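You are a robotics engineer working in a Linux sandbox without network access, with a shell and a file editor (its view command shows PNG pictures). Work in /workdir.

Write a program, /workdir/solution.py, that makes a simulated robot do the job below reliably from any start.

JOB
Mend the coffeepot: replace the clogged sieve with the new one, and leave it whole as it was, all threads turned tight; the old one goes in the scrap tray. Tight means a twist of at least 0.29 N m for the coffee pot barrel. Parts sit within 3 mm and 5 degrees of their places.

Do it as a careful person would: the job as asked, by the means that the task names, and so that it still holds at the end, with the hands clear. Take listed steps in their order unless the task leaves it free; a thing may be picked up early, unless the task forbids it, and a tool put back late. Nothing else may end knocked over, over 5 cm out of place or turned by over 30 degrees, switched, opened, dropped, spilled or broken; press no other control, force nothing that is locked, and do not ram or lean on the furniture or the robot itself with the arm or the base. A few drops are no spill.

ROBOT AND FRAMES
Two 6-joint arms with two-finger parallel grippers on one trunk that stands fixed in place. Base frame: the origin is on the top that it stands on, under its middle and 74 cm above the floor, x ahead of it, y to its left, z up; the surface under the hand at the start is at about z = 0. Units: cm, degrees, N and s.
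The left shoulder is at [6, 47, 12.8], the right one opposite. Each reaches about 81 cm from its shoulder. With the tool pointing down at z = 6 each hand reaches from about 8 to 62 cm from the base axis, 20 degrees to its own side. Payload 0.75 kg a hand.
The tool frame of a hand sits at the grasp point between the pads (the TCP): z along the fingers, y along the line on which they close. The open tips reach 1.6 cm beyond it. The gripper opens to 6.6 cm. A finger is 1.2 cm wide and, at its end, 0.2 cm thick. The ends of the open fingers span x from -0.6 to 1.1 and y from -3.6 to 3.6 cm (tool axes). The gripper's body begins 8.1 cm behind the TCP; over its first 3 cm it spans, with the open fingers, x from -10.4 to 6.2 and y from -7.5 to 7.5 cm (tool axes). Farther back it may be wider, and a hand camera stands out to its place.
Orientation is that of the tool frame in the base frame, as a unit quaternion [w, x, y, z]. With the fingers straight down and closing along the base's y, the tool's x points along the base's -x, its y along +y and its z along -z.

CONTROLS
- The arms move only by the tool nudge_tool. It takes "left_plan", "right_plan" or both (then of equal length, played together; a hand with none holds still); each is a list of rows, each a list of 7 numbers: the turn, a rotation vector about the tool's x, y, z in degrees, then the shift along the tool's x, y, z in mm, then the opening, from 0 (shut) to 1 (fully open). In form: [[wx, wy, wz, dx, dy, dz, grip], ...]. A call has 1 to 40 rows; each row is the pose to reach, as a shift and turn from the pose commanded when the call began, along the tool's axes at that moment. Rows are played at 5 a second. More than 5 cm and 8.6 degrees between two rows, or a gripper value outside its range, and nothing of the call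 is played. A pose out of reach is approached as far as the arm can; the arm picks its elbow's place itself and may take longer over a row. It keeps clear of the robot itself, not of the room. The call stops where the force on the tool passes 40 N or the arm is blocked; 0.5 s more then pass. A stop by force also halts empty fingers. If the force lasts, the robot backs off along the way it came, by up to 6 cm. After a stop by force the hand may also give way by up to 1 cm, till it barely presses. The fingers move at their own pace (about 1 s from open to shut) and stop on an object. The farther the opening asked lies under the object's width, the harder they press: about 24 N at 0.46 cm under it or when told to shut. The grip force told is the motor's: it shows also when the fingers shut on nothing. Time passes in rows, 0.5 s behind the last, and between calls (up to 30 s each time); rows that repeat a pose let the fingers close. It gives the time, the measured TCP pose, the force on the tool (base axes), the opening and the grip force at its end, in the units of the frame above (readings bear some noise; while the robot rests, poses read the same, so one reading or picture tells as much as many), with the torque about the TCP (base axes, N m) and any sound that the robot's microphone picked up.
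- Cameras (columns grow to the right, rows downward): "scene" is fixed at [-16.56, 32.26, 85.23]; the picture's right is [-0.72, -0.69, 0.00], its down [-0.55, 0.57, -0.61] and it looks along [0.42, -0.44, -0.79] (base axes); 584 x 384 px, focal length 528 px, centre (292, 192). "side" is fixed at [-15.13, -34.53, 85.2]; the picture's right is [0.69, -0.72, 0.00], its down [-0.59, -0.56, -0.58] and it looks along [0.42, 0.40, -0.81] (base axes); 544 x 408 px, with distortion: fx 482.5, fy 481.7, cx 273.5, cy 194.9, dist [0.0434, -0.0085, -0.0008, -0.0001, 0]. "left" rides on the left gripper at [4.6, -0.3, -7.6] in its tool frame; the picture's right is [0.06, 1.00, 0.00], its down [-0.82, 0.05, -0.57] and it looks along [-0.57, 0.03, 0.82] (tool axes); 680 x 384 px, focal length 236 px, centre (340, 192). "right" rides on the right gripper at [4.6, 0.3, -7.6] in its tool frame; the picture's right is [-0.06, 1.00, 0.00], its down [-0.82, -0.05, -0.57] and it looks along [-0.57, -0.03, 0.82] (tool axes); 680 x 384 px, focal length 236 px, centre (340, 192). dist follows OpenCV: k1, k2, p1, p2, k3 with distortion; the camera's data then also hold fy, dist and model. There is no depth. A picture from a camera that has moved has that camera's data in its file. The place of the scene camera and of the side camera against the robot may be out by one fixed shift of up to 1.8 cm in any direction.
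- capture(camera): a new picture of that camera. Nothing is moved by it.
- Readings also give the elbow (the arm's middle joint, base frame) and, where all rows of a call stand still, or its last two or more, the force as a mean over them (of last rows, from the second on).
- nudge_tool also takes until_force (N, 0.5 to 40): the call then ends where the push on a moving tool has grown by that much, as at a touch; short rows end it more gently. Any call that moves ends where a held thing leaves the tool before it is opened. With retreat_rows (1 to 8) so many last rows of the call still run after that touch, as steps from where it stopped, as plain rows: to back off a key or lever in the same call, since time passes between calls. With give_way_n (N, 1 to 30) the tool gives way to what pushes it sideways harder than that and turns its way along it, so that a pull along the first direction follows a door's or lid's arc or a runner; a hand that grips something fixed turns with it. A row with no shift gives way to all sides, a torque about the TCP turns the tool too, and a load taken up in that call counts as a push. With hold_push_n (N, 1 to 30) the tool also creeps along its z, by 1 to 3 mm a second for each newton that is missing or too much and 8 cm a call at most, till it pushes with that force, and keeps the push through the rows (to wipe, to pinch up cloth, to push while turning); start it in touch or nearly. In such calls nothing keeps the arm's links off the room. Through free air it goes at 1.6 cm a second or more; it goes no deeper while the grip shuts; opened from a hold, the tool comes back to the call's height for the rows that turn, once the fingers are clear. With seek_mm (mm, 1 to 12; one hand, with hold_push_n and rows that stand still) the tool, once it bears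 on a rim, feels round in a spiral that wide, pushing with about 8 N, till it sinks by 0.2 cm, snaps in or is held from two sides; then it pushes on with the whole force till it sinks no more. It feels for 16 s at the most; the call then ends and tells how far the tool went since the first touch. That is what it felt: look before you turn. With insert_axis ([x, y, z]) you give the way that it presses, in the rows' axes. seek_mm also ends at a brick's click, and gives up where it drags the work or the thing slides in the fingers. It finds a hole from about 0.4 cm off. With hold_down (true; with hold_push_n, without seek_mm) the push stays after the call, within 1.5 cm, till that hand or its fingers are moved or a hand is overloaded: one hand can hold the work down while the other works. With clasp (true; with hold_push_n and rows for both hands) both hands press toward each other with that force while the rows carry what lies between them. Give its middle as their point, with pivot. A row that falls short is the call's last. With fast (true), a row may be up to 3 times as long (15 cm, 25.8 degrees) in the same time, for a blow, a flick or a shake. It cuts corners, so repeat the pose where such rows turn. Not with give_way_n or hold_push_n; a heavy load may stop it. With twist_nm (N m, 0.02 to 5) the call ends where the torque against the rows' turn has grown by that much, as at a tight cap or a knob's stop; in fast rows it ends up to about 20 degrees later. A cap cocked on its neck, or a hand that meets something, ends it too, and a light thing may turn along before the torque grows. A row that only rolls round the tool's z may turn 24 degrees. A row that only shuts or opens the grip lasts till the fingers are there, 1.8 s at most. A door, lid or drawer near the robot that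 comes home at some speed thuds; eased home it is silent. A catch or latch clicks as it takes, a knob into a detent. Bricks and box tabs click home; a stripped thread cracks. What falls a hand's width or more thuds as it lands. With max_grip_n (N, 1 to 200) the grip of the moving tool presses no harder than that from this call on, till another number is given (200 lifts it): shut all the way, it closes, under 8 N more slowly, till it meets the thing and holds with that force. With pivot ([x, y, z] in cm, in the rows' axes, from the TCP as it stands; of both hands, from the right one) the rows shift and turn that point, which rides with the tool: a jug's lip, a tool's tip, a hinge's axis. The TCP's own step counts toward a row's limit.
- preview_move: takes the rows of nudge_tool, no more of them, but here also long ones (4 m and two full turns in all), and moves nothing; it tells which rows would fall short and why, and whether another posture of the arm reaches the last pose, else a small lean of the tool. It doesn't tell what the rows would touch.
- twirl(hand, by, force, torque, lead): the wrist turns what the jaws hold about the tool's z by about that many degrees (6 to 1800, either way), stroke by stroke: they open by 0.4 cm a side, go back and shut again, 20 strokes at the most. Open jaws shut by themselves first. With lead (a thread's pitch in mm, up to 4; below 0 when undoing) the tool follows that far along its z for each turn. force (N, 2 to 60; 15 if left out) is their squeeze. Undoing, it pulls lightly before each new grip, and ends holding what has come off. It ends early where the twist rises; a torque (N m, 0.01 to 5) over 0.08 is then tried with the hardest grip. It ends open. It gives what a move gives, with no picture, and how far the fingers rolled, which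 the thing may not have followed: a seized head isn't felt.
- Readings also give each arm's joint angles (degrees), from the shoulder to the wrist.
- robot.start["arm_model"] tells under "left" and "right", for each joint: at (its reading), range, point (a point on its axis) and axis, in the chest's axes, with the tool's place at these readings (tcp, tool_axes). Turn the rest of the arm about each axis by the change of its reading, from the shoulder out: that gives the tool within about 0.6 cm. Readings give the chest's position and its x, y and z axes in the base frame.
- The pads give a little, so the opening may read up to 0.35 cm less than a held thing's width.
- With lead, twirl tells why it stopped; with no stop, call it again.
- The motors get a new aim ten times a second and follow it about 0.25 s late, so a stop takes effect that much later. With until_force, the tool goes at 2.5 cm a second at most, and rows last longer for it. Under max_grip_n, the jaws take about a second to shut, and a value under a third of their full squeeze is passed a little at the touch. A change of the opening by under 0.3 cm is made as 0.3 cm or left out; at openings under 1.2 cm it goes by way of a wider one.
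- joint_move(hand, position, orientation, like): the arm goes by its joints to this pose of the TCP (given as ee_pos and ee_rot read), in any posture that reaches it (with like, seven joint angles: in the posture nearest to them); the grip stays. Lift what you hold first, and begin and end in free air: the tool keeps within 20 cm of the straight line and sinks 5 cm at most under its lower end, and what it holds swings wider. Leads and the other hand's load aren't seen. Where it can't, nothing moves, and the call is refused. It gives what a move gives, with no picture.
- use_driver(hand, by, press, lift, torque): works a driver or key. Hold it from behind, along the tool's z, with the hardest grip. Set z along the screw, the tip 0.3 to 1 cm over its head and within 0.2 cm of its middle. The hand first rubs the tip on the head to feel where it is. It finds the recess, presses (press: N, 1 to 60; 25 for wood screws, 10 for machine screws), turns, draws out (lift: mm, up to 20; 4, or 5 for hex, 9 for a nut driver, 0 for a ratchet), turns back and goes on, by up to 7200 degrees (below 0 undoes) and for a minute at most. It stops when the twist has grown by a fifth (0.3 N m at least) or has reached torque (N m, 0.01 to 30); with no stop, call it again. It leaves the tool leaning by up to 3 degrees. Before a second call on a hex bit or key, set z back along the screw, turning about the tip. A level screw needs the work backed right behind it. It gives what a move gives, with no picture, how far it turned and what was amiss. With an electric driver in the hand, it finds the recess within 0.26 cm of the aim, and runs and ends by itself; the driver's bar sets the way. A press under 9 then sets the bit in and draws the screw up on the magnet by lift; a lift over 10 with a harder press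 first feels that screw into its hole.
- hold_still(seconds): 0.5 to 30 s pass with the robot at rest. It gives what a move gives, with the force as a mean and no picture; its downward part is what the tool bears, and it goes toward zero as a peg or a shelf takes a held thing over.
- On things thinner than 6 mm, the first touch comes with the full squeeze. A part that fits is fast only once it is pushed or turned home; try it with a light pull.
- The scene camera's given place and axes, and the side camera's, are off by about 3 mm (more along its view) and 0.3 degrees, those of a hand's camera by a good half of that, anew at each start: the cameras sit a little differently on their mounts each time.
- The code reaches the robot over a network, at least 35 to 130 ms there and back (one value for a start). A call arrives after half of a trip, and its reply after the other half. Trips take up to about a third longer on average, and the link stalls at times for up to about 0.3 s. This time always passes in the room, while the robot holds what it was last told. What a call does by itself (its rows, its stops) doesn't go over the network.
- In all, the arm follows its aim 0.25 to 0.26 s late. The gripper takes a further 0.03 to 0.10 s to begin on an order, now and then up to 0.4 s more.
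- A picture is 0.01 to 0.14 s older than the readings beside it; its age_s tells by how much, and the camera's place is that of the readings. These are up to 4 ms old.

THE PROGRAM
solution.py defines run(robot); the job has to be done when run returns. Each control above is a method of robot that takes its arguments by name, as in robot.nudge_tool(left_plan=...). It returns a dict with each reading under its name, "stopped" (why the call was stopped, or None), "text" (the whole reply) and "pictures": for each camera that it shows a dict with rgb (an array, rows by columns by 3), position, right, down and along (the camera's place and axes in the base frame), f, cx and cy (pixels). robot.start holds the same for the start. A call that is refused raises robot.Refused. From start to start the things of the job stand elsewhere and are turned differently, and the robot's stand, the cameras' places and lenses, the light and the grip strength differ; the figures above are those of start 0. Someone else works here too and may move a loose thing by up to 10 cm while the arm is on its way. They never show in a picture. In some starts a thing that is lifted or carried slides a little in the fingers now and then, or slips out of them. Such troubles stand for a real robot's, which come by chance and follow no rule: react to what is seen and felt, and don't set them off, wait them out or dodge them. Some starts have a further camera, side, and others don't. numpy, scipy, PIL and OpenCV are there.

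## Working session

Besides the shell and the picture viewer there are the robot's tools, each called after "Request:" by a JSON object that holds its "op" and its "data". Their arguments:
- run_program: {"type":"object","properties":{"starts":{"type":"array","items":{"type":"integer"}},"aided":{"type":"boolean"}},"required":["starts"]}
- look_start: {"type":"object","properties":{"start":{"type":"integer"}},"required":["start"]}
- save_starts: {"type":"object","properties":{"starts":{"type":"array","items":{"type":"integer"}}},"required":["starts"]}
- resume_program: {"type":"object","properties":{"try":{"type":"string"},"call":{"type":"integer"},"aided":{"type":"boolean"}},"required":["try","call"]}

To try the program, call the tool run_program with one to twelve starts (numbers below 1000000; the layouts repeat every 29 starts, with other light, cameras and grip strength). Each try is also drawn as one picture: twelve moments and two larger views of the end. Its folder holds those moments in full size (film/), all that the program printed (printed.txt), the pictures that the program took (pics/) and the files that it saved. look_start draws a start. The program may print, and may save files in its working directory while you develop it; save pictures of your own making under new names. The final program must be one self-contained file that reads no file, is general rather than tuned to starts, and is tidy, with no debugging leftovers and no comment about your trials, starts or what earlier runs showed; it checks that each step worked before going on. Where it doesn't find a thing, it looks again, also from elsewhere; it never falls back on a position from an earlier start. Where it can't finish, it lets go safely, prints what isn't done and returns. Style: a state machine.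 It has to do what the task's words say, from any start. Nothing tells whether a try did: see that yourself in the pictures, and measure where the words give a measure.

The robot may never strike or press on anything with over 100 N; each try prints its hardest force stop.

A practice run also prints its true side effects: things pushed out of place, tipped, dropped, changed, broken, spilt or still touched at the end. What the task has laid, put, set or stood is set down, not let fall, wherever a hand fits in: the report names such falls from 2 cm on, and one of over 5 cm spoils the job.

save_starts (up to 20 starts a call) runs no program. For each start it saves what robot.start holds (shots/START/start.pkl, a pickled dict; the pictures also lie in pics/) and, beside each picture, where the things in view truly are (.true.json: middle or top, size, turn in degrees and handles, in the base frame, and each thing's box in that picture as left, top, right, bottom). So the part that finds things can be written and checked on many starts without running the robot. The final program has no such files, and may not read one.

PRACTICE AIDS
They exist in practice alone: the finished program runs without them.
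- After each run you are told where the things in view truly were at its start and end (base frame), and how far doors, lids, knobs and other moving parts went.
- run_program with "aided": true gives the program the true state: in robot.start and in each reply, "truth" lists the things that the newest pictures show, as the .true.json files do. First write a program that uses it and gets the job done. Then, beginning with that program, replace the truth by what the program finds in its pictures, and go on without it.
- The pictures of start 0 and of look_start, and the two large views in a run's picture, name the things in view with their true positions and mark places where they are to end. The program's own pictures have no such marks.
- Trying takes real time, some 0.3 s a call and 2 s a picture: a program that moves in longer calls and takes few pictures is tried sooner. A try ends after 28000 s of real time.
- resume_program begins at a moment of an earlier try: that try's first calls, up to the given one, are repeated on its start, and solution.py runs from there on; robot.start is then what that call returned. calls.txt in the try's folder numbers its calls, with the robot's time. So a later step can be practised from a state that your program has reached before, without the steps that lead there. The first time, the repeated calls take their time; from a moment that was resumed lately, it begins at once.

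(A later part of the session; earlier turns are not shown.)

```bash
cd /workdir && cat src/00_head.py src/10_shapes.py src/20_vision.py
```

```text
from enum import Enum, auto

import cv2
import numpy as np
from scipy.optimize import least_squares
from scipy.spatial.transform import Rotation

UP = np.array([0.0, 0.0, 1.0])
DOWN = np.diag([-1.0, 1.0, -1.0])


# ---------------------------------------------------------------- geometry

def unit(v):
    return v / np.linalg.norm(v, axis=-1, keepdims=True)


def turn(rotvec):
    return Rotation.from_rotvec(rotvec, degrees=True).as_matrix()


def rotvec(matrix):
    return Rotation.from_matrix(matrix).as_rotvec(degrees=True)


def from_quat(q):
    return Rotation.from_quat([q[1], q[2], q[3], q[0]]).as_matrix()


def swing(a, b):
    """The smallest rotation that takes direction a to direction b."""
    axis = np.cross(a, b)
    size = np.linalg.norm(axis)
    return turn(axis / max(size, 1e-9) * np.degrees(np.arctan2(size, a @ b)))


def lean(axis):
    return np.degrees(np.arccos(np.clip(axis[2], -1, 1)))


def heading(degrees):
    return np.array([np.cos(np.radians(degrees)), np.sin(np.radians(degrees)), 0.0])


def bearing(v):
    return np.degrees(np.arctan2(v[1], v[0]))


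def wrap(degrees):
    return (degrees + 180) % 360 - 180


def flat(v):
    return np.array([v[0], v[1], 0.0])


def gap(a, b):
    return np.hypot(a[0] - b[0], a[1] - b[1])


def crossing(lines):
    """The point nearest to some lines, each given by two points."""
    across = [np.eye(3) - np.outer(unit(b - a), unit(b - a)) for a, b in lines]
    return np.linalg.solve(sum(across), sum(matrix @ a for matrix, (a, _) in zip(across, lines)))


def tool_axes(yaw, pitch=0.0):
    """Fingers down, camera looking toward `yaw`, fingers raised that way by `pitch`."""
    return turn([0, 0, yaw]) @ turn([0, -pitch, 0]) @ DOWN


# ---------------------------------------------------------------- the parts

# Kinds of edge, going outward: weights on the step in brightness, in greyness and on their sizes.
# Level metal mirrors the grey ceiling, upright metal the wooden table; knobs are black.
GREY_IN = (0, -1, 0.25, 0)
GREY_OUT = (0, 1, 0.25, 0)
DARK_IN = (0.6, 0, 0, 0)
ANY_EDGE = (0, 0, 0.5, 0.5)


class Outline:
    """The edges of a shape that a camera sees, as points about the shape's foot."""

    def __init__(self, points, outward, tangents, kinds):
        self.points, self.outward, self.tangents = points, outward, tangents
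        self.kinds = np.array(kinds, np.float32)

    def normals(self, view, foot):
        pixels = view.project(foot + self.points)
        along = unit(view.project(foot + self.points + 0.01 * self.tangents) - pixels + 1e-9)
        normals = along[:, ::-1] * [1, -1]
        out = view.project(foot + self.points + 0.01 * self.outward) - pixels
        return pixels, normals * np.sign((normals * out).sum(1))[:, None]


class Turned:
    """A round part, heights from its foot: edge rings, upright walls, and what blocks the view."""

    def __init__(self, rings=(), walls=(), solids=(), pivot=0.0):
        self.rings, self.walls, self.solids = list(rings), list(walls), list(solids)
        self.pivot = pivot

    def topped(self, other, z):
        return Turned(self.rings + [(r, h + z, kind) for r, h, kind in other.rings],
                      self.walls + [(r, a + z, b + z, kind) for r, a, b, kind in other.walls],
                      self.solids + [(a, b, h + z) for a, b, h in other.solids], other.pivot + z)

    def within(self, other, z):
        """This shape as it shows when its foot is at height z inside another."""
        return Turned(self.rings, self.walls, self.solids + [(a, b, h - z) for a, b, h in other.solids], self.pivot)

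    def shows(self, points, eye):
        seen = np.ones(len(points), bool)
        radius = np.hypot(points[:, 0], points[:, 1])
        for inner, outer, z in self.solids:
            share = (z - points[:, 2]) / (eye[2] - points[:, 2])
            passing = np.linalg.norm((points + (eye - points) * share[:, None])[:, :2], axis=1)
            clear = np.where(radius < inner + 0.01, passing < inner - 0.05, passing > outer + 0.05)
            seen &= clear | (share < 0.004) | (share > 1)
        return seen

    def outline(self, foot, axis, eye, count):
        frame = swing(UP, axis)
        eye = (eye - foot) @ frame
        points, outward, tangents, kinds = [], [], [], []
        for r, z, kind in self.rings:
            if kind is not DARK_IN and abs(eye[2] - z) < 0.45 * np.hypot(*eye[:2]):
                continue
            angles = np.linspace(0, 2 * np.pi, max(8, int(count * min(1, r / 2))), endpoint=False)
            radial = np.c_[np.cos(angles), np.sin(angles), 0 * angles]
            points.append(radial * r + UP * z)
            outward.append(radial)
            tangents.append(np.cross(UP, radial))
            kinds += [kind] * len(angles)
        for r, low, high, kind in self.walls:
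            spread = np.degrees(np.arccos(min(1, r / max(np.hypot(*eye[:2]), 1e-3))))
            heights = np.linspace(low, high, max(2, int(count * (high - low) / 25)))
            for side in (-1, 1) if spread > 10 else ():
                radial = heading(bearing(eye) + side * spread)
                points.append(radial * r + UP * heights[:, None])
                outward.append(np.tile(radial, (len(heights), 1)))
                tangents.append(np.tile(UP, (len(heights), 1)))
                kinds += [kind] * len(heights)
        seen = self.shows(np.vstack(points), eye)
        return Outline(*(np.vstack(part)[seen] @ frame.T for part in (points, outward, tangents)),
                       np.array(kinds)[seen])


def along_path(corners, spacing):
    """Evenly spaced points on a broken line, with its direction at each."""
    points, tangents = [], []
    for a, b in zip(corners, corners[1:]):
        count = max(1, round(np.linalg.norm(b - a) / spacing))
        points.append(a + (b - a) * (np.arange(count)[:, None] + 0.5) / count)
        tangents.append(np.tile(unit(b - a), (count, 1)))
    return np.vstack(points), np.vstack(tangents)


class Fingertips:
    """The dark ends of both fingers in the tool frame."""

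    EDGE = np.array([[-0.58, 0.0, -1.1], [-0.12, 0.0, 1.55], [0.87, 0.0, 1.55], [1.37, 1.31, -1.1]])
    pivot = 0.0

    def __init__(self, width):
        self.edges = [(self.EDGE + [0, width / 2, 0]) * [1, side, 1] for side in (-1, 1)]

    def outline(self, foot, axis, eye, count):
        points, tangents, outward = [], [], []
        for edge in self.edges:
            on_edge, directions = along_path(edge, 8 / count)
            across = np.cross(directions, unit(on_edge - eye))
            points.append(on_edge)
            tangents.append(directions)
            outward.append(across * np.sign(((on_edge - edge.mean(0)) * across).sum(1))[:, None])
        points = np.vstack(points)
        return Outline(points, np.vstack(outward), np.vstack(tangents), [DARK_IN] * len(points))


class Handle:
    """The pot's black handle, a bent tube, when it points toward `yaw`."""

    PATH = np.array([[4.6, 0, 6.1], [6.3, 0, 6.55], [7.2, 0, 6.2], [7.7, 0, 5.3], [7.7, 0, 2.3]])
    RADIUS = 0.62
    BODY = Turned(solids=[(-1, 4.3, z) for z in (2, 4, 6)] + [(-1, 3.3, z) for z in (8, 10, 12, 14)])
    pivot = 0.0

    def __init__(self, yaw):
        self.path = self.PATH @ turn([0, 0, yaw]).T

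    def outline(self, foot, axis, eye, count):
        middle, tangents = (np.tile(part, (2, 1)) for part in along_path(self.path, 8 / count))
        outward = unit(np.cross(tangents, foot + middle - eye))
        outward[:len(middle) // 2] *= -1
        points = middle + outward * self.RADIUS
        seen = self.BODY.shows(points, eye - foot)
        return Outline(points, outward, tangents, np.outer(seen, DARK_IN))


LID = Turned(rings=[(3.1, 0.82, GREY_IN), (2.75, 0.99, GREY_OUT), (2.0, 2.78, GREY_IN), (1.0, 4.17, DARK_IN)],
             walls=[(0.97, 2.95, 4.0, DARK_IN)] * 2,
             solids=[(-1, 3.1, 0.82), (-1, 2.4, 1.9), (-1, 2.0, 2.78), (-1, 1.0, 3.5), (-1, 1.0, 4.17)], pivot=2.0)
BARREL = Turned(rings=[(3.0, 6.2, GREY_IN), (2.75, 6.2, DARK_IN)], walls=[(3.0, 1.5, 5.8, ANY_EDGE)],
                solids=[(2.75, 3.0, z) for z in (2, 4, 6.2)], pivot=6.2)
JUG = Turned(rings=[(3.42, 9.5, GREY_IN), (3.17, 9.5, DARK_IN)], solids=[(3.17, 3.42, 9.5)], pivot=9.5)
TAMPER = Turned(rings=[(2.6, 0.3, GREY_IN), (0.95, 7.75, DARK_IN)],
                solids=[(-1, 0.95, z) for z in (1, 2, 3, 4, 5, 6, 7, 7.75)], pivot=3.0)
SIEVE = Turned(rings=[(2.91, 0.3, GREY_IN), (0.5, 3.1, ANY_EDGE)], walls=[(0.5, 0.6, 2.9, ANY_EDGE)],
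               solids=[(-1, 0.5, z) for z in (1, 2, 3.1)], pivot=0.3)
CLOGGED_SIEVE = Turned([(r, z, ANY_EDGE) for r, z, _ in SIEVE.rings], SIEVE.walls, SIEVE.solids, SIEVE.pivot)
LONE_BARREL = Turned(BARREL.rings + [(3.0, 0.0, ANY_EDGE), (2.75, 0.0, ANY_EDGE)], [(3.0, 0.3, 5.5, ANY_EDGE)],
                     [(2.75, 3.0, z) for z in (1, 2, 4, 6.2)], pivot=6.2)
BOARD_TOP = 0.8
TRAY_FLOOR = 0.4


# ---------------------------------------------------------------- vision

class View:
    """A picture with the place of its camera, as brightness and greyness channels."""

    def __init__(self, picture, origin, axes):
        self.rgb = picture["rgb"]
        self.origin, self.axes = origin, axes
        self.f = picture["f"]
        self.centre = np.array([picture["cx"], picture["cy"]]) - 0.5
        log = np.log(cv2.GaussianBlur(self.rgb.astype(np.float32), (0, 0), 0.7) + 15)
        self.log = log
        self.channels = np.dstack([log.mean(2), log @ np.float32([-0.25, -1.5, 1.75])])
        self.free = np.zeros(self.rgb.shape[:2], np.uint8)
        self.free[3:-3, 3:-3] = 1
        self.slopes = {}

    def project(self, points):
        local = (points - self.origin) @ self.axes
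        return local[..., :2] / np.maximum(local[..., 2:], 0.5) * self.f + self.centre

    def on_level(self, pixels, z):
        rays = np.c_[(pixels - self.centre) / self.f, np.ones(len(pixels))] @ self.axes.T
        return self.origin + rays * ((z - self.origin[2]) / np.minimum(rays[:, 2:], -1e-3))

    def hide(self, points, margin=3):
        hull = cv2.convexHull(np.round(self.project(points)).astype(np.int32))
        cv2.fillConvexPoly(self.free, hull, 0)
        cv2.polylines(self.free, [hull], True, 0, 2 * margin)

    def hide_part(self, shape, foot, axis):
        ring = np.array([heading(angle) for angle in range(0, 360, 20)]) @ swing(UP, axis).T
        self.hide(np.vstack([foot + axis * z + ring * r for r, z, _ in shape.rings]), 2)

    def index(self, pixels):
        height, width = self.free.shape
        return (np.clip(pixels[..., 1] + 0.5, 0, height - 1).astype(int) * width
                + np.clip(pixels[..., 0] + 0.5, 0, width - 1).astype(int))

    def is_free(self, pixels):
        return self.free.ravel()[self.index(pixels)] > 0

    def sample(self, image, pixels):
        return cv2.remap(image, pixels.astype(np.float32), None, cv2.INTER_LINEAR,
                         borderMode=cv2.BORDER_REPLICATE)

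    def slope(self, blur):
        """Per pixel: both channels' steps along the columns, then along the rows."""
        if blur not in self.slopes:
            smooth = cv2.GaussianBlur(self.channels, (0, 0), blur)
            rows, columns = np.gradient(smooth, axis=(0, 1))
            self.slopes[blur] = (np.dstack([columns, rows]) * (1 + 1.5 * blur)).reshape(-1, 4)
        return self.slopes[blur]


def response(steps, kinds):
    """How well outward steps of brightness and greyness suit each kind of edge."""
    bright, grey = steps[..., 0], steps[..., 1]
    return (kinds[..., 0] * bright + kinds[..., 1] * grey
            + kinds[..., 2] * np.abs(bright) + kinds[..., 3] * np.abs(grey))


def rate(view, shape, feet, axis, blur, count=24):
    """Scores many places for a shape at once; they lie within a few cm of each other."""
    middle = feet.mean(0)
    outline = shape.outline(middle, axis, view.origin, count)
    if len(outline.points) < 6:
        return np.zeros(len(feet))
    normals = outline.normals(view, middle)[1].astype(np.float32)
    index = view.index(view.project((feet[:, None] + outline.points).astype(np.float32)))
    slopes = view.slope(blur)[index]
    across = slopes[..., :2] * normals[:, :1] + slopes[..., 2:] * normals[:, 1:]
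    along = slopes[..., :2] * normals[:, 1:] - slopes[..., 2:] * normals[:, :1]
    value = response(across, outline.kinds) - 0.7 * response(np.abs(along), np.abs(outline.kinds))
    free = view.free.ravel()[index]
    return (np.tanh(value / 0.15) * free).sum(1) / (0.7 * free.sum(1) + 0.3 * len(normals))


def grid(middle, reach, step):
    axes = [np.arange(-np.round(r / s), np.round(r / s) + 1) * s for r, s in zip(reach, step)]
    return middle + np.stack(np.meshgrid(*axes), -1).reshape(-1, 3)


class Sighting:
    """Where a shape's foot is, where its axis points and how well its edges were met."""

    def __init__(self, foot, axis, score=0.0, certainty=None):
        self.foot, self.axis, self.score, self.certainty = foot, axis, score, certainty

    def at(self, height):
        return self.foot + self.axis * height

    def leaning(self, by, height, shift=0.0):
        """Turned by a rotation vector about a point on its axis, and shifted."""
        axis = turn(by) @ self.axis
        return Sighting(self.at(height) - axis * height + shift, axis)


def match_edges(view, outline, foot, width):
    """For each outline point: the offset of the best edge along its normal, and its weight."""
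    pixels, normals = outline.normals(view, foot)
    offsets = np.arange(-width - 1.5, width + 1.6, 0.5)
    profile = view.sample(view.channels, pixels[:, None] + normals[:, None] * offsets[:, None])
    value = response(profile[:, 4:] - profile[:, :-4], outline.kinds[:, None])
    offsets = offsets[2:-2]
    best = (value * np.exp(-0.5 * (offsets / width) ** 2))[:, 1:-1].argmax(1) + 1
    before, peak, after = (value[np.arange(len(best)), best + k] for k in (-1, 0, 1))
    shift = np.clip(0.5 * (before - after) / np.minimum(before - 2 * peak + after, -1e-4), -1, 1)
    free = view.is_free(pixels)
    weight = np.clip((peak - 0.03) / 0.12, 0, 1) * free
    return pixels, normals, offsets[best] + 0.5 * shift, weight, free


def refine(view, shape, foot, axis, sigma_z, sigma_tilt, widths=(3, 2, 1.5, 1.5, 1.5)):
    """Fits a shape to the edges near it; height and tilt are held by the given spreads."""
    prior = 1 / np.array([3.0, 3.0, sigma_z, *[np.radians(sigma_tilt)] * 2]) ** 2
    state = np.zeros(5)
    pivot, first_axis = foot + axis * shape.pivot, axis
    for width in widths:
        outline = shape.outline(foot, axis, view.origin, 96)
        if len(outline.points) < 10:
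            return Sighting(foot, axis)
        pixels, normals, offset, weight, free = match_edges(view, outline, foot, width)
        arms = outline.points - axis * shape.pivot
        motions = [np.eye(3)[k] for k in range(3)] + [np.cross(np.eye(3)[k], arms) for k in range(2)]
        slope = np.stack([((view.project(foot + outline.points + 1e-3 * m) - pixels) * normals).sum(1)
                          for m in motions], 1) * 1e3
        step = np.zeros(5)
        for _ in range(4):
            close = 1 / (1 + ((offset - slope @ step) / (0.4 * width)) ** 2)
            certainty = slope.T @ (slope * (weight * close)[:, None])
            step = np.linalg.solve(certainty + np.diag(prior),
                                   slope.T @ (weight * close * offset) - prior * state)
        state += step
        axis = turn([*np.degrees(state[3:]), 0]) @ first_axis
        foot = pivot + state[:3] - axis * shape.pivot
    score = (weight * close).sum() / (0.7 * free.sum() + 0.3 * len(free))
    return Sighting(foot, axis, score, certainty)


def locate(view, shape, foot, axis=UP, reach=1.5, sigma_z=0.3, sigma_tilt=1.0):
    """Finds a shape within `reach` of where it is thought to be, or gives None."""
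    distance = np.linalg.norm(foot + axis * shape.pivot - view.origin)
    pixel = distance / view.f
    tiles = grid(foot, [reach - 2 if reach > 3 else 0] * 2 + [0], [4, 4, 1])
    span = 2.0 if reach > 3 else reach
    found = []
    for tile in tiles:
        feet = grid(tile, [span, span, 1.5 * sigma_z], [2.5 * pixel, 2.5 * pixel, 10 * pixel])
        scores = rate(view, shape, feet, axis, 1.3)
        for _ in range(2):
            best = scores.argmax()
            found.append((scores[best], feet[best]))
            scores[np.linalg.norm((feet - feet[best])[:, :2], axis=1) < 0.5] = -1
    found.sort(key=lambda item: -item[0])
    sightings = []
    for _, place in found[:4]:
        feet = grid(place, [4 * pixel, 4 * pixel, 8 * pixel], [pixel, pixel, 4 * pixel])
        place = feet[rate(view, shape, feet, axis, 0.6).argmax()]
        place = place + (view.origin - place) * (foot[2] - place[2]) / (view.origin[2] - place[2]) * (sigma_z < 0.1)
        sightings.append(refine(view, shape, place, axis, sigma_z, sigma_tilt))
    best = max(sightings, key=lambda s: s.score)
    return best if best.score > 0.2 + 0.03 * min(reach, 3.5) else None


def locate_among(view, shape, guesses, **options):
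    """Locates a shape from several guesses, of which the first is the likeliest."""
    found = [(seen.score - 0.04 * (guess is not guesses[0]), seen) for guess in guesses
             if (seen := locate(view, shape, guess.foot, guess.axis, **options))]
    return max(found, key=lambda item: item[0])[1] if found else None


HANDLE_YAWS = np.arange(-180.0, 180.0, 2.0)


def handle_scores(view, foot):
    """How well the handle shows for each way that it might point."""
    return np.array([rate(view, Handle(yaw), foot[None], UP, 1.3)[0] for yaw in HANDLE_YAWS])


class Ground:
    """The table seen from above, in cells that are wood, the green board, the red tray or else."""

    CELL = 0.4

    def __init__(self, view, middle, z):
        ticks = np.arange(-65, 66) * self.CELL
        self.cells = np.stack(np.meshgrid(middle[0] + ticks, middle[1] + ticks, [z], indexing="ij"), -1)[:, :, 0]
        pixels = view.project(self.cells)
        colour = view.sample(view.log, pixels)
        self.known = view.is_free(pixels) & ((self.cells - view.origin) @ view.axes[:, 2] > 5)
        red, blue = colour[..., 0] - colour[..., 1], colour[..., 2] - colour[..., 1]
        woody = self.known & (red > 0.08) & (red < 0.5) & (blue < -0.12)
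        if woody.any():
            red, blue = red - np.median(red[woody]), blue - np.median(blue[woody])
        self.wood = self.known & (np.abs(red) < 0.17) & (np.abs(blue) < 0.2)
        self.green = self.known & (red < -0.25) & (blue < 0.25)
        self.red = self.known & (red > 0.2)

    def share(self, mask, kernel):
        return cv2.filter2D(mask.astype(np.float32), -1, kernel / kernel.sum(), borderType=cv2.BORDER_CONSTANT)

    def patch(self, half, yaw=None):
        """A disc, or a square turned by `yaw`, as a kernel."""
        ticks = np.arange(-22, 23) * self.CELL
        points = np.stack(np.meshgrid(ticks, ticks, indexing="ij"), -1)
        if yaw is None:
            return np.float32(np.linalg.norm(points, axis=-1) <= half)
        return np.float32(np.abs(points @ turn([0, 0, yaw])[:2, :2]).max(-1) <= half)

    def tray(self):
        """The middle of the red tray, or None."""
        votes = self.red * 1.0 - 0.6 * (self.known & ~self.red)
        fits = np.max([self.share(votes, self.patch(6.0, yaw)) for yaw in range(0, 90, 10)], axis=0)
        return flat(self.cells[fits >= fits.max() - 0.005].mean(0)) if fits.max() > 0.45 else None

    def is_in_tray(self, spot):
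        near = self.known & (np.linalg.norm((self.cells - spot)[..., :2], axis=-1) < 5)
        return near.sum() > 40 and self.red[near].mean() > 0.7

    def level_spots(self):
        """Places where a part can stand wholly on the board or wholly on the bare table."""
        disc = self.patch(4.0)
        on_board, on_table = self.share(self.green, disc) > 0.985, self.share(self.wood, disc) > 0.985
        return np.r_[self.cells[on_board] * [1, 1, 0] + UP * BOARD_TOP, self.cells[on_table] * [1, 1, 0]]
```

```bash
cd /workdir && cat src/30_arm.py; cat dev/log.py dev/main.py
```

```text
# ---------------------------------------------------------------- the arms

JOINTS = [0, 1, 3, 4, 5, 6]
# Friction lets each joint trail its aim by this much either way; the shoulder also sags (degrees).
BAND = np.array([0.15, 1.1, 0.5, 0.12, 0.22, 0.2])
SAG = np.array([0, -0.45, 0, 0, 0, 0])
OPEN = 6.6
TOUCH = 11.0
FINGER = np.array([[0.9, 0, 1.6], [-0.15, 0, 1.6], [-1.2, 0, -4.5], [2.0, 0, -4.5], [2.0, 3.2, -4.5], [-1.2, 7, -4.5]])


class Trouble(Exception):
    """A step did not work out."""


class Chain:
    """The kinematics of one arm."""

    def __init__(self, model, chest):
        self.rest = np.array(model["at"])[JOINTS]
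        self.limits = np.array(model["range"])[JOINTS]
        self.points = np.array(model["point"])[JOINTS] + chest
        self.axes = unit(np.array(model["axis"])[JOINTS])
        self.tcp = np.array(model["tcp"]) + chest
        self.tool = Rotation.from_matrix(np.array(model["tool_axes"]).T).as_matrix()
        self.shoulder = self.points[1]

    def pose(self, q):
        """The TCP, the tool's axes, and how both change with each joint."""
        rotation, shift, axes, points = np.eye(3), np.zeros(3), [], []
        for joint, axis, point in zip(turn(self.axes * (q - self.rest)[:, None]), self.axes, self.points):
            axes.append(rotation @ axis)
            points.append(rotation @ point + shift)
            shift = shift + rotation @ (point - joint @ point)
            rotation = rotation @ joint
        p = rotation @ self.tcp + shift
        axes = np.array(axes)
        return p, rotation @ self.tool, np.r_[np.radians(np.cross(axes, p - np.array(points)).T), axes.T]

    def solve(self, p, R, q):
        """The joint angles near q for a pose, or for the nearest that the arm reaches."""
        for _ in range(40):
            here, axes, slope = self.pose(q)
            miss = np.r_[p - here, rotvec(R @ axes.T)]
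            if np.abs(miss).max() < 1e-3:
                break
            step = np.linalg.solve(slope.T @ slope + 1e-4 * np.eye(6), slope.T @ miss)
            q = np.clip(q + step / max(1, np.abs(step).max() / 15), *self.limits.T)
        return q


class Arm:
    """One arm with its camera. p and R are the tool's pose, with the known errors taken out."""

    def __init__(self, robot, side):
        self.robot, self.side = robot, side
        self.chain = Chain(robot.start["arm_model"][side], np.array(robot.start["chest position"]))
        self.arms = [self]
        self.offsets, self.hints = np.zeros(6), []
        self.mount = None
        self.read(robot.start)
        self.aim, self.stuck = self.q + SAG, np.zeros(6)
        self.opening = self.width

    def read(self, reply):
        self.reply = reply
        q = np.array(reply[self.side + "_joint angles"])[JOINTS]
        p, R, slope = self.chain.pose(q)
        miss = np.r_[reply[self.side + "_ee_pos"] - p, rotvec(from_quat(reply[self.side + "_ee_rot"]) @ R.T)]
        weights = 0.035 / np.array([0.01, 0.01, 0.01, 0.04, 0.04, 0.04])
        slope = slope * weights[:, None]
        self.q = q + np.linalg.solve(slope.T @ slope + np.eye(6), slope.T @ (miss * weights))
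        self.p, self.R, _ = self.chain.pose(self.q + self.offsets)
        self.width = reply[self.side + "_width"]
        self.force = np.array(reply[self.side + "_ft_force"])
        self.twist = reply[self.side + "_wrist_torque"][2]

    def call(self, control, **arguments):
        reply = getattr(self.robot, control)(**arguments)
        for arm in self.arms:
            arm.read(reply)
        return reply

    def nudge(self, rows, **options):
        """Plays rows. A stop that no option asked for is trouble."""
        plan = [[*map(float, row), min(1.0, self.opening / OPEN)] for row in rows]
        stopped = self.call("nudge_tool", **{self.side + "_plan": plan}, **options)["stopped"]
        if stopped:
            self.aim, self.stuck = self.q + SAG, np.zeros(6)
            if not options:
                raise Trouble(f"the {self.side} arm was stopped: {stopped}")
        return stopped

    def steer(self, aims, **options):
        """Commands a row for each set of joint angles. Tells of a stop."""
        for start in range(0, len(aims), 40):
            origin, axes, _ = self.chain.pose(self.aim)
            poses = [self.chain.pose(aim) for aim in aims[start:start + 40]]
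            self.aim = aims[start:start + 40][-1]
            stopped = self.nudge([[*rotvec(axes.T @ R), *(10 * (p - origin) @ axes)] for p, R, _ in poses], **options)
            if stopped:
                return stopped
        return None

    def play(self, path, step, pace=5.0, **options):
        """Leads the joints along a path, aiming ahead of each by its friction, in rows of at
        most `step` cm and `pace` degrees. Tells of a stop."""
        first, lag = self.q, self.aim - SAG - self.q
        way, mark, aims = np.zeros(6), first.copy(), [self.aim]
        for q in path:
            moving = np.abs(q - mark) > 0.01
            way[moving], mark[moving] = np.sign(q - mark)[moving], q[moving]
            lag = np.where((way != 0) & (way * lag < 0.85 * BAND), 0.85 * way * BAND, lag)
            aims.append(q + SAG + lag + 0.05 * way * (self.stuck * way > 0))
        motions = np.array([self.chain.pose(a)[2] @ (b - a) for a, b in zip(aims, aims[1:])])
        lengths = np.maximum(np.linalg.norm(motions[:, :3], axis=1) / step,
                             np.linalg.norm(motions[:, 3:], axis=1) / pace)
        marks = np.r_[0, np.cumsum(lengths + 1e-6)]
        shares = np.linspace(0, marks[-1], int(np.ceil(marks[-1])) + 1)[1:]
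        stopped = self.steer(np.stack([np.interp(shares, marks, joint) for joint in np.array(aims).T], 1), **options)
        if not stopped:
            moved = (self.q - first) * way > np.clip(0.4 * np.abs(path[-1] - first), 0.08, 0.4)
            self.stuck = np.where(moved, 0, way)
            self.aim = np.where(moved, self.q + SAG + way * BAND, self.aim)
        return stopped

    def ease(self):
        """Takes the pressure off whatever the tool bears on."""
        self.stuck = np.zeros(6)
        self.steer([self.q + SAG + np.clip(self.aim - SAG - self.q, -0.5 * BAND, 0.5 * BAND)])

    def route(self, p, R):
        change = rotvec(R @ self.R.T)
        count = int(np.ceil(max(1, np.linalg.norm(p - self.p) / 1.5, np.linalg.norm(change) / 5)))
        path = [self.q + self.offsets]
        for share in np.arange(1, count + 1) / count:
            path.append(self.chain.solve(self.p + (p - self.p) * share, turn(change * share) @ self.R, path[-1]))
        return np.array(path[1:]) - self.offsets

    def go(self, p, R=None, step=2.0, **options):
        """Moves the tool along a straight line. Tells of a stop."""
        return self.play(self.route(p, self.R if R is None else R), step, **options)

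    def sweep(self, p, R):
        """Moves joint by joint to the posture with the least forearm roll, as is needed
        where the wrist has to bend from one way to the other."""
        postures = [self.chain.solve(p, R, np.r_[self.q[:3], 0, bend, 0]) for bend in (60, -60)]
        goal = min(postures, key=lambda q: abs(q[3])) - self.offsets
        self.play(np.linspace(self.q, goal, 21)[1:], 2.0)

    def correction(self, p, R, slack_z):
        """The joint steps toward a pose; a joint is reversed only where that is worth its backlash."""
        slope = self.chain.pose(self.q + self.offsets)[2]
        weights = 1 / np.array([0.03, 0.03, slack_z, 0.5, 0.5, 1.5])
        slope, miss = slope * weights[:, None], weights * np.r_[p - self.p, rotvec(R @ self.R.T)]
        lag = self.aim - SAG - self.q
        least, best = miss @ miss, None
        for choice in range(1, 64):
            used = (choice >> np.arange(6)) & 1 > 0
            steps = np.zeros(6)
            steps[used] = np.linalg.lstsq(slope[:, used], miss, rcond=None)[0]
            backlash = np.maximum(BAND - np.sign(steps) * lag, 0)[used]
            cost = ((slope @ steps - miss) ** 2).sum() + ((backlash / 0.7) ** 2).sum() + 0.1 * used.sum()
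            if cost < least:
                least, best = cost, steps
        return best

    def trim(self, p, R, slack_z=0.15):
        steps = self.correction(p, R, slack_z)
        if steps is not None:
            self.play([self.q + 0.1 * steps, self.q + steps], 0.5)
        return steps is not None

    def settle(self, p, R, within=0.08, slack_z=0.2):
        """Brings the tool to a pose as exactly as the joints allow."""
        if np.linalg.norm(p - self.p) > 1.5 or np.linalg.norm(rotvec(R @ self.R.T)) > 3:
            self.go(p, R, 1.0)
        for _ in range(6):
            near = gap(p, self.p) < within and abs(p[2] - self.p[2]) < slack_z + 0.05
            if near and np.linalg.norm(rotvec(R @ self.R.T)[:2]) < 1.2 or not self.trim(p, R, slack_z):
                break
        if gap(p, self.p) > 0.8:
            raise Trouble(f"the {self.side} hand does not get to where it should")

    def descend(self, p, R, stride=0.35, axis=UP):
        """Comes down an axis to p in short steps, and ends at a touch. Tells how far it stayed above p."""
        for _ in range(int((self.p - p) @ axis / stride) + 6):
            left = (self.p - p) @ axis
            if left < 0.12 or self.force[2] > TOUCH:
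                break
            self.trim(p + axis * max(left - stride, -0.05), R, 0.1)
        return (self.p - p) @ axis

    def roll(self, angle, rise=0.0, pace=15.0, **options):
        """Turns the last joint to `angle` while the tool rises along its own axis."""
        goal = self.chain.solve(self.p - self.R[:, 2] * rise, self.R, self.q + self.offsets) - self.offsets
        goal = np.r_[goal[:5] if rise else self.q[:5], angle]
        return self.play([self.q + (goal - self.q) * share for share in (0.1, 1)], 2.0, pace, **options)

    def reaches(self, p, R):
        q = self.chain.solve(p, R, self.q + self.offsets)
        here, axes, _ = self.chain.pose(q)
        return np.linalg.norm(here - p) < 0.1 and np.linalg.norm(rotvec(R @ axes.T)) < 0.5 and q[2] > 14

    def outward(self, point):
        """The yaw in which the hand faces away from its shoulder."""
        return bearing(point - self.chain.shoulder)

    def grip(self, opening, **options):
        self.opening = opening
        self.nudge(np.zeros((2, 6)), **options)

    def calibrate_camera(self):
        """Finds how the camera sits on the hand from where it sees the fingertips."""
        self.call("hold_still", seconds=0.5)
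        picture = self.robot.capture(camera=self.side)["pictures"][self.side]
        p, R, _ = self.chain.pose(self.q)
        axes = Rotation.from_matrix(np.stack([picture[k] for k in ("right", "down", "along")], 1)).as_matrix()
        view, tips = View(picture, (picture["position"] - p) @ R, R.T @ axes), Fingertips(self.width)
        shifts = grid(np.zeros(3), [0.6, 0.6, 0.6], [0.06, 0.06, 0.15])
        fit = refine(view, tips, shifts[rate(view, tips, shifts, UP, 1.0).argmax()], UP, 1.0, 0.01)
        self.mount = (view.origin - fit.foot * (fit.score > 0.45), view.axes)
        return fit.score > 0.45

    def look(self):
        self.call("hold_still", seconds=0.5)
        picture = self.robot.capture(camera=self.side)["pictures"][self.side]
        view = View(picture, self.p + self.R @ self.mount[0], self.R @ self.mount[1])
        for side in (-1, 1):
            view.hide(self.p + ((FINGER + [0, self.width / 2, 0]) * [1, side, 1]) @ self.R.T)
        return view

    def learn(self, sighting, shape, landmark):
        """Takes a sighting of a thing that stands upright on the table as a hint of the joints'
        offsets, and returns it as it is with them. Sightings of one landmark share its place."""
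        spread = np.linalg.inv(sighting.certainty / 4 + 0.1 * np.eye(5))
        spread += np.diag([0.12, 0.12, 0.15, 0.008, 0.008]) ** 2
        foot, axis = (sighting.foot - self.p) @ self.R, sighting.axis @ self.R
        self.hints.append((self.q, foot + axis * shape.pivot, axis, shape.pivot, np.linalg.inv(spread), landmark))
        landmarks = list(dict.fromkeys(hint[-1] for hint in self.hints))
        state = np.r_[self.offsets, np.zeros(2 * len(landmarks))]
        for attempt in range(4):
            prior = np.r_[np.full(6, 1 / 2.5 ** 2), np.zeros(2 * len(landmarks))]
            normal, pull = np.diag(prior), -prior * state
            for q, point, direction, height, certainty, name in self.hints:
                p, R, slope = self.chain.pose(q + state[:6])
                arm, up, slot = R @ point, R @ direction, 6 + 2 * landmarks.index(name)
                miss = np.r_[p + arm - [*state[slot:slot + 2], height], -up[1], up[0]]
                rows, spin = np.zeros((5, len(state))), np.radians(slope[3:])
                rows[:, :6] = np.r_[slope[:3] + np.cross(spin.T, arm).T, spin[:2]]
                rows[:2, slot:slot + 2] = -np.eye(2)
                weight = certainty / (1 + (attempt > 0) * (miss @ certainty @ miss) / 10)
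                normal, pull = normal + rows.T @ weight @ rows, pull - rows.T @ weight @ miss
            state += np.linalg.solve(normal, pull)
        self.offsets = state[:6]
        self.read(self.reply)
        return Sighting(self.p + self.R @ foot, self.R @ axis, sighting.score, sighting.certainty)


# ======== dev logging
import pickle, base64, traceback
np.set_printoptions(precision=2,suppress=True,linewidth=250)
OUT=open('out.txt','w');LOG=[];NCALL=[0]
def say(*a): print(*a,file=OUT,flush=True)
SHORT={'coffee pot jug':'jug','coffee pot barrel':'bar','coffee pot lid':'lid','new sieve':'new','clogged sieve':'old'}
def tru(o):
    return ' '.join('%s%s y%d t%d'%(SHORT.get(t['name'],'tam'),t['centre'],t['yaw'],t['tilt']) for t in o.get('truth',[]) if t['name'] in SHORT or 'tamper' in t['name']).replace(', ',',')
class Spy:
    def __init__(s,robot):
        s.r=robot;s.Refused=robot.Refused;s.start=dict(robot.start);s.start.setdefault('arm_model',MODEL);s.truth={}
    def __getattr__(s,n):
        def f(**k):
            NCALL[0]+=1
            o=getattr(s.r,n)(**k);s.last=o
            if n=='capture': s.truth.update({t['name']:t for t in o.get('truth',[])})
            return o
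        return f
_call=Arm.call
def call(s,control,**k):
    o=_call(s,control,**k)
    if control!='hold_still':
        extra=[l for l in o['text'].split('\n') if not l.startswith(('left_','right_','chest','time_s','left joints','right joints','stopped'))]
        import sys
        f=sys._getframe(1);names=[]
        while f and len(names)<6: names.append(f.f_code.co_name);f=f.f_back
        tag='<'.join([n for n in names if n not in('nudge','play','steer','call','step','run','work')][:2])
        opts={a:b for a,b in k.items() if not a.endswith('_plan') and a!='hand'}
        say(NCALL[0],s.side[0],tag,'%.0fs'%o['time_s'],s.p,'z',(s.R[:2,2]*57.3).round(1),'q7 %.0f'%s.q[5],'F',s.force,'Tz',o[s.side+'_wrist_torque'][2],'w',s.width,o[s.side+'_grip_force'],opts or '',o['stopped'] or '',extra or '')
    return o
Arm.call=call
_look=Arm.look
def look(s):
    v=_look(s);v.n=NCALL[0]
    LOG.append(dict(kind='pic',n=v.n,side=s.side,p=s.p,R=s.R,q=s.q,offsets=s.offsets,w=s.width,origin=v.origin,axes=v.axes,f=v.f,truth=s.robot.last.get('truth'),rgb=cv2.imencode('.png',v.rgb)[1],fits=[]))
    v.entry=LOG[-1]
    say(v.n,'PIC',s.side[0],tru(s.robot.last));return v
Arm.look=look
def name_of(shape): return next((k for k,x in globals().items() if x is shape),{8:'WHOLE_POT',4:'OPEN_POT',2:'WITHIN'}.get(len(getattr(shape,'rings',[])),type(shape).__name__))
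_locate=locate;QUIET=[0];_among=locate_among
def locate_among(view,shape,guesses,**k):
    QUIET[0]=1;r=_among(view,shape,guesses,**k);QUIET[0]=0
    return report(view,shape,guesses[0].foot,guesses[0].axis,k,r)
def locate(view,shape,foot,axis=UP,*a,**k):
    k.update(zip(('reach','sigma_z','sigma_tilt'),a))
    r=_locate(view,shape,foot,axis,**k)
    return r if QUIET[0] else report(view,shape,foot,axis,k,r)
def report(view,shape,foot,axis,k,r):
    if r is None:
        say('    fit',name_of(shape),'NONE near',foot,k.get('reach',''))
        if hasattr(view,'entry'): view.entry['fits'].append((name_of(shape),foot,axis,k,foot,axis,0.0,np.packbits(view.free)))
        return r
    say('    fit',name_of(shape),r.foot,'ax',(r.axis[:2]*57.3).round(1),'top',r.at(shape.pivot),'sc %.2f'%r.score,'d',r.at(shape.pivot)-foot-axis*shape.pivot,k.get('reach',''))
    if hasattr(view,'entry'): view.entry['fits'].append((name_of(shape),foot,axis,k,r.foot,r.axis,r.score,np.packbits(view.free)))
    return r
_learn=Arm.learn
def learn(s,*a):
    r=_learn(s,*a);say('    dq',s.offsets,'->',r.foot,(r.axis[:2]*57.3).round(1));return r
Arm.learn=learn
def save(): pickle.dump(LOG,open('log.pkl','wb'))
MODEL={'left': {'at': [49.91, 7.99, 0.0, 66.22, 0.04, 106.51, 49.89], 'range': [[-175.0, 175.0], [-104.0, 70.0], [0.0, 0.0], [2.0, 178.0], [-175.0, 175.0], [-105.0, 126.0], [-175.0, 175.0]], 'point': [[6.0, 47.0, -4.8], [6.0, 47.0, 0.0], [6.0, 47.0, 0.0], [12.48, 39.3, 28.89], [24.88, 24.58, 34.33], [31.07, 17.21, 37.05], [30.98, 17.31, 26.58]], 'axis': [[0.0, 0.0, -1.0], [0.765, 0.644, 0.0], [0.0, 0.0, 0.0], [0.765, 0.644, 0.0], [-0.6197, 0.7362, -0.2721], [0.7652, 0.6438, -0.0007], [0.0086, -0.0092, 0.9999]], 'slides': [False, False, False, False, False, False, False], 'tcp': [30.91, 17.4, 17.08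], 'tool_axes': [[-1.0, -0.0002, 0.0078], [-0.0002, 1.0, 0.0092], [-0.0078, 0.0092, -0.9999]]}, 'right': {'at': [61.46, 33.62, 0.0, 25.66, 0.01, 121.49, 61.4], 'range': [[-175.0, 175.0], [-104.0, 70.0], [0.0, 0.0], [2.0, 178.0], [-175.0, 175.0], [-105.0, 126.0], [-175.0, 175.0]], 'point': [[6.0, -47.0, -4.8], [6.0, -47.0, 0.0], [6.0, -47.0, 0.0], [16.3, -28.05, 21.69], [24.52, -12.95, 31.9], [28.63, -5.39, 37.01], [28.56, -5.52, 26.54]], 'axis': [[0.0, 0.0, 1.0], [-0.8785, 0.4777, 0.0], [0.0, 0.0, 0.0], [-0.8785, 0.4777, 0.0], [0.4107, 0.7552, 0.5108], [-0.8785, 0.4777, 0.0001], [-0.0065, -0.0117, -0.9999]], 'slides': [False, False, False, False, False, False, False], 'tcp': [28.5, -5.63, 17.04], 'tool_axes': [[-1.0, -0.0003, 0.0057], [-0.0004, 0.9999, -0.0117], [-0.0057, -0.0117, -0.9999]]}}
def traced(name):
    f=getattr(Job,name)
    def g(s,*a,**k):
        say('==',name,[getattr(x,'name',getattr(x,'side',x if isinstance(x,(float,np.ndarray)) and np.size(x)<4 else '')) for x in a],'call',NCALL[0],'engaged %.0f'%s.engaged)
        r=f(s,*a,**k)
        if name in('free_spot','sight_past','is_seated','stands_at_spot'): say('   ->',r)
        if name in('survey','hold_handle','find_tray'): say('   -> pot',s.pot,'handle',wrap(s.handle),'tray',s.tray)
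        if name=='measure_held': say('   -> in hand',a[0].in_hand.foot,(a[0].in_hand.axis[:2]*57.3).round(1))
        return r
    setattr(Job,name,g)
for n in 'survey take_off unscrew tighten turn_up_to put_in hold_handle release_handle return_pot free_spot find_tray carry_pot insert sight_past set_down measure_held search_table search_pot find is_seated pick_up find_handle stands_at_spot recover stand_down'.split(): traced(n)
_step=Job.step;TROUBLES=[]
def step(s,state):
    say('#### STATE',state.name,'call',NCALL[0])
    try: return _step(s,state)
    except Exception as e:
        say('!!!!',state.name,'call',NCALL[0],repr(e));TROUBLES.append('%s@%d: %s'%(state.name,NCALL[0],str(e)[:70]))
        for c in('scene',s.left.side): s.left.robot.capture(camera=c);say('!!!! truth',tru(s.left.robot.last))
        raise
Job.step=step
_run=run
def run(robot):
    import builtins
    spy=Spy(robot);_print=builtins.print
    globals()['print']=lambda *a,**k:_print(*a,file=OUT,flush=True)
    try: _run(spy)
    except Exception as e: say(traceback.format_exc());TROUBLES.append('CRASH '+repr(e))
    finally:
        save();say('TROUBLES',TROUBLES);pickle.dump(spy.truth,open('truth.pkl','wb'))
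```

```bash
cd /workdir && sed -i "s/'handle',wrap(s.handle),'tray'/'handle',s.handle,'tray'/" dev/log.py dev/main.py && ./mk log main && echo ok
```

```text
ok
```

Request:
{"op": "run_program", "data": {"starts": [9,10], "aided": true}}

```text
start 9: the program ran to its end; ended at 764 s after 539 calls; force stops 0; side effects: none; picture: runs/036_start9/film.png
truly, at the start (base frame, cm): coffee pot jug middle [28.4, 5.1, 4.8], turned -114.0 degrees; new sieve middle [19.4, 27.9, 2.4], turned 39.0 degrees; coffee pot lid middle [28.5, 5.4, 16.5], turned -114.0 degrees; coffee pot barrel middle [28.5, 5.4, 11.7], turned -114.0 degrees; pasado scrap top [19.5, -16.1, 0.4], turned -57.0 degrees; coffee pot leaflet middle [49.2, 11.2, 13.3], turned -85.0 degrees; coffee pot board middle [25.3, 31.3, 0.4], turned -68.0 degrees; scrap tray middle [19.5, -16.1, 0.9], turned -57.0 degrees; blue school t-shirt middle [45.0, 47.4, 3.2], its own corners (two of the hem, then the upper outer ends) [[37.1, 46.9, 0.1], [44.3, 47.8, 0.1], [50.0, 37.6, 0.1], [39.5, 55.1, 0.1]], the middle of its top edge [53.4, 45.2, 0.5], 20% lying open
truly, at the end (base frame, cm): coffee pot jug middle [28.5, 4.7, 4.8], turned -116.0 degrees; new sieve middle [28.5, 4.9, 9.8], turned 26.0 degrees; coffee pot lid middle [28.6, 5.0, 16.5], turned -115.0 degrees; coffee pot barrel middle [28.6, 4.9, 11.7], turned 155.0 degrees; clogged sieve middle [19.3, -15.8, 2.0], turned -117.0 degrees; pasado scrap top [19.5, -16.1, 0.4], turned -57.0 degrees; coffee pot board middle [25.3, 31.2, 0.4], turned -68.0 degrees; scrap tray middle [19.5, -16.1, 0.9], turned -57.0 degrees; coffee pot leaflet middle [49.2, 11.2, 13.3], turned -85.0 degrees; blue school t-shirt middle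 [45.0, 47.4, 3.2], its own corners (two of the hem, then the upper outer ends) [[37.1, 46.9, 0.1], [44.3, 47.8, 0.1], [50.0, 37.6, 0.1], [39.5, 55.1, 0.1]], the middle of its top edge [53.4, 45.2, 0.5], 20% lying open

start 10: the program ran to its end; ended at 718 s after 530 calls; force stops 0; side effects: none; picture: runs/036_start10/film.png
truly, at the start (base frame, cm): coffee pot jug middle [32.9, 1.3, 4.8], turned -131.0 degrees; new sieve middle [20.3, 26.7, 2.4], turned -4.0 degrees; coffee pot lid middle [33.1, 1.5, 16.5], turned -131.0 degrees; coffee pot barrel middle [33.1, 1.5, 11.7], turned -131.0 degrees; pasado scrap top [25.1, -22.1, 0.4], turned -116.0 degrees; scrap tray middle [25.1, -22.1, 0.9], turned -116.0 degrees; coffee pot board middle [25.6, 26.4, 0.4], turned -111.0 degrees; coffee pot leaflet middle [55.8, 4.2, 13.3], turned -85.0 degrees
truly, at the end (base frame, cm): coffee pot jug middle [32.7, 1.3, 4.8], turned -133.0 degrees; new sieve middle [32.9, 1.5, 9.8], turned -77.0 degrees; coffee pot lid middle [32.9, 1.6, 16.5], turned -124.0 degrees; coffee pot barrel middle [32.9, 1.5, 11.7], turned 138.0 degrees; clogged sieve middle [25.2, -22.2, 2.0], turned -132.0 degrees; pasado scrap top [25.1, -22.1, 0.4], turned -116.0 degrees; coffee pot board middle [25.6, 26.3, 0.4], turned -111.0 degrees; scrap tray middle [25.1, -22.1, 0.9], turned -116.0 degrees; blue school t-shirt middle [50.0, 42.4, 3.2], its own corners (two of the hem, then the upper outer ends) [[42.1, 41.9, 0.1], [49.3, 42.8, 0.1], [54.9, 32.6, 0.1], [44.5, 50.1, 0.1]], the middle of its top edge [58.4, 40.2, 0.5], 20% lying open
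```

```bash
cd /workdir && ./sm 036
```

```text
036_start10 last=RETURN_POT  Tz=0.57 grip 31.0  734 []
036_start9 last=RETURN_POT  Tz=0.53 grip 30.2  737 []
```

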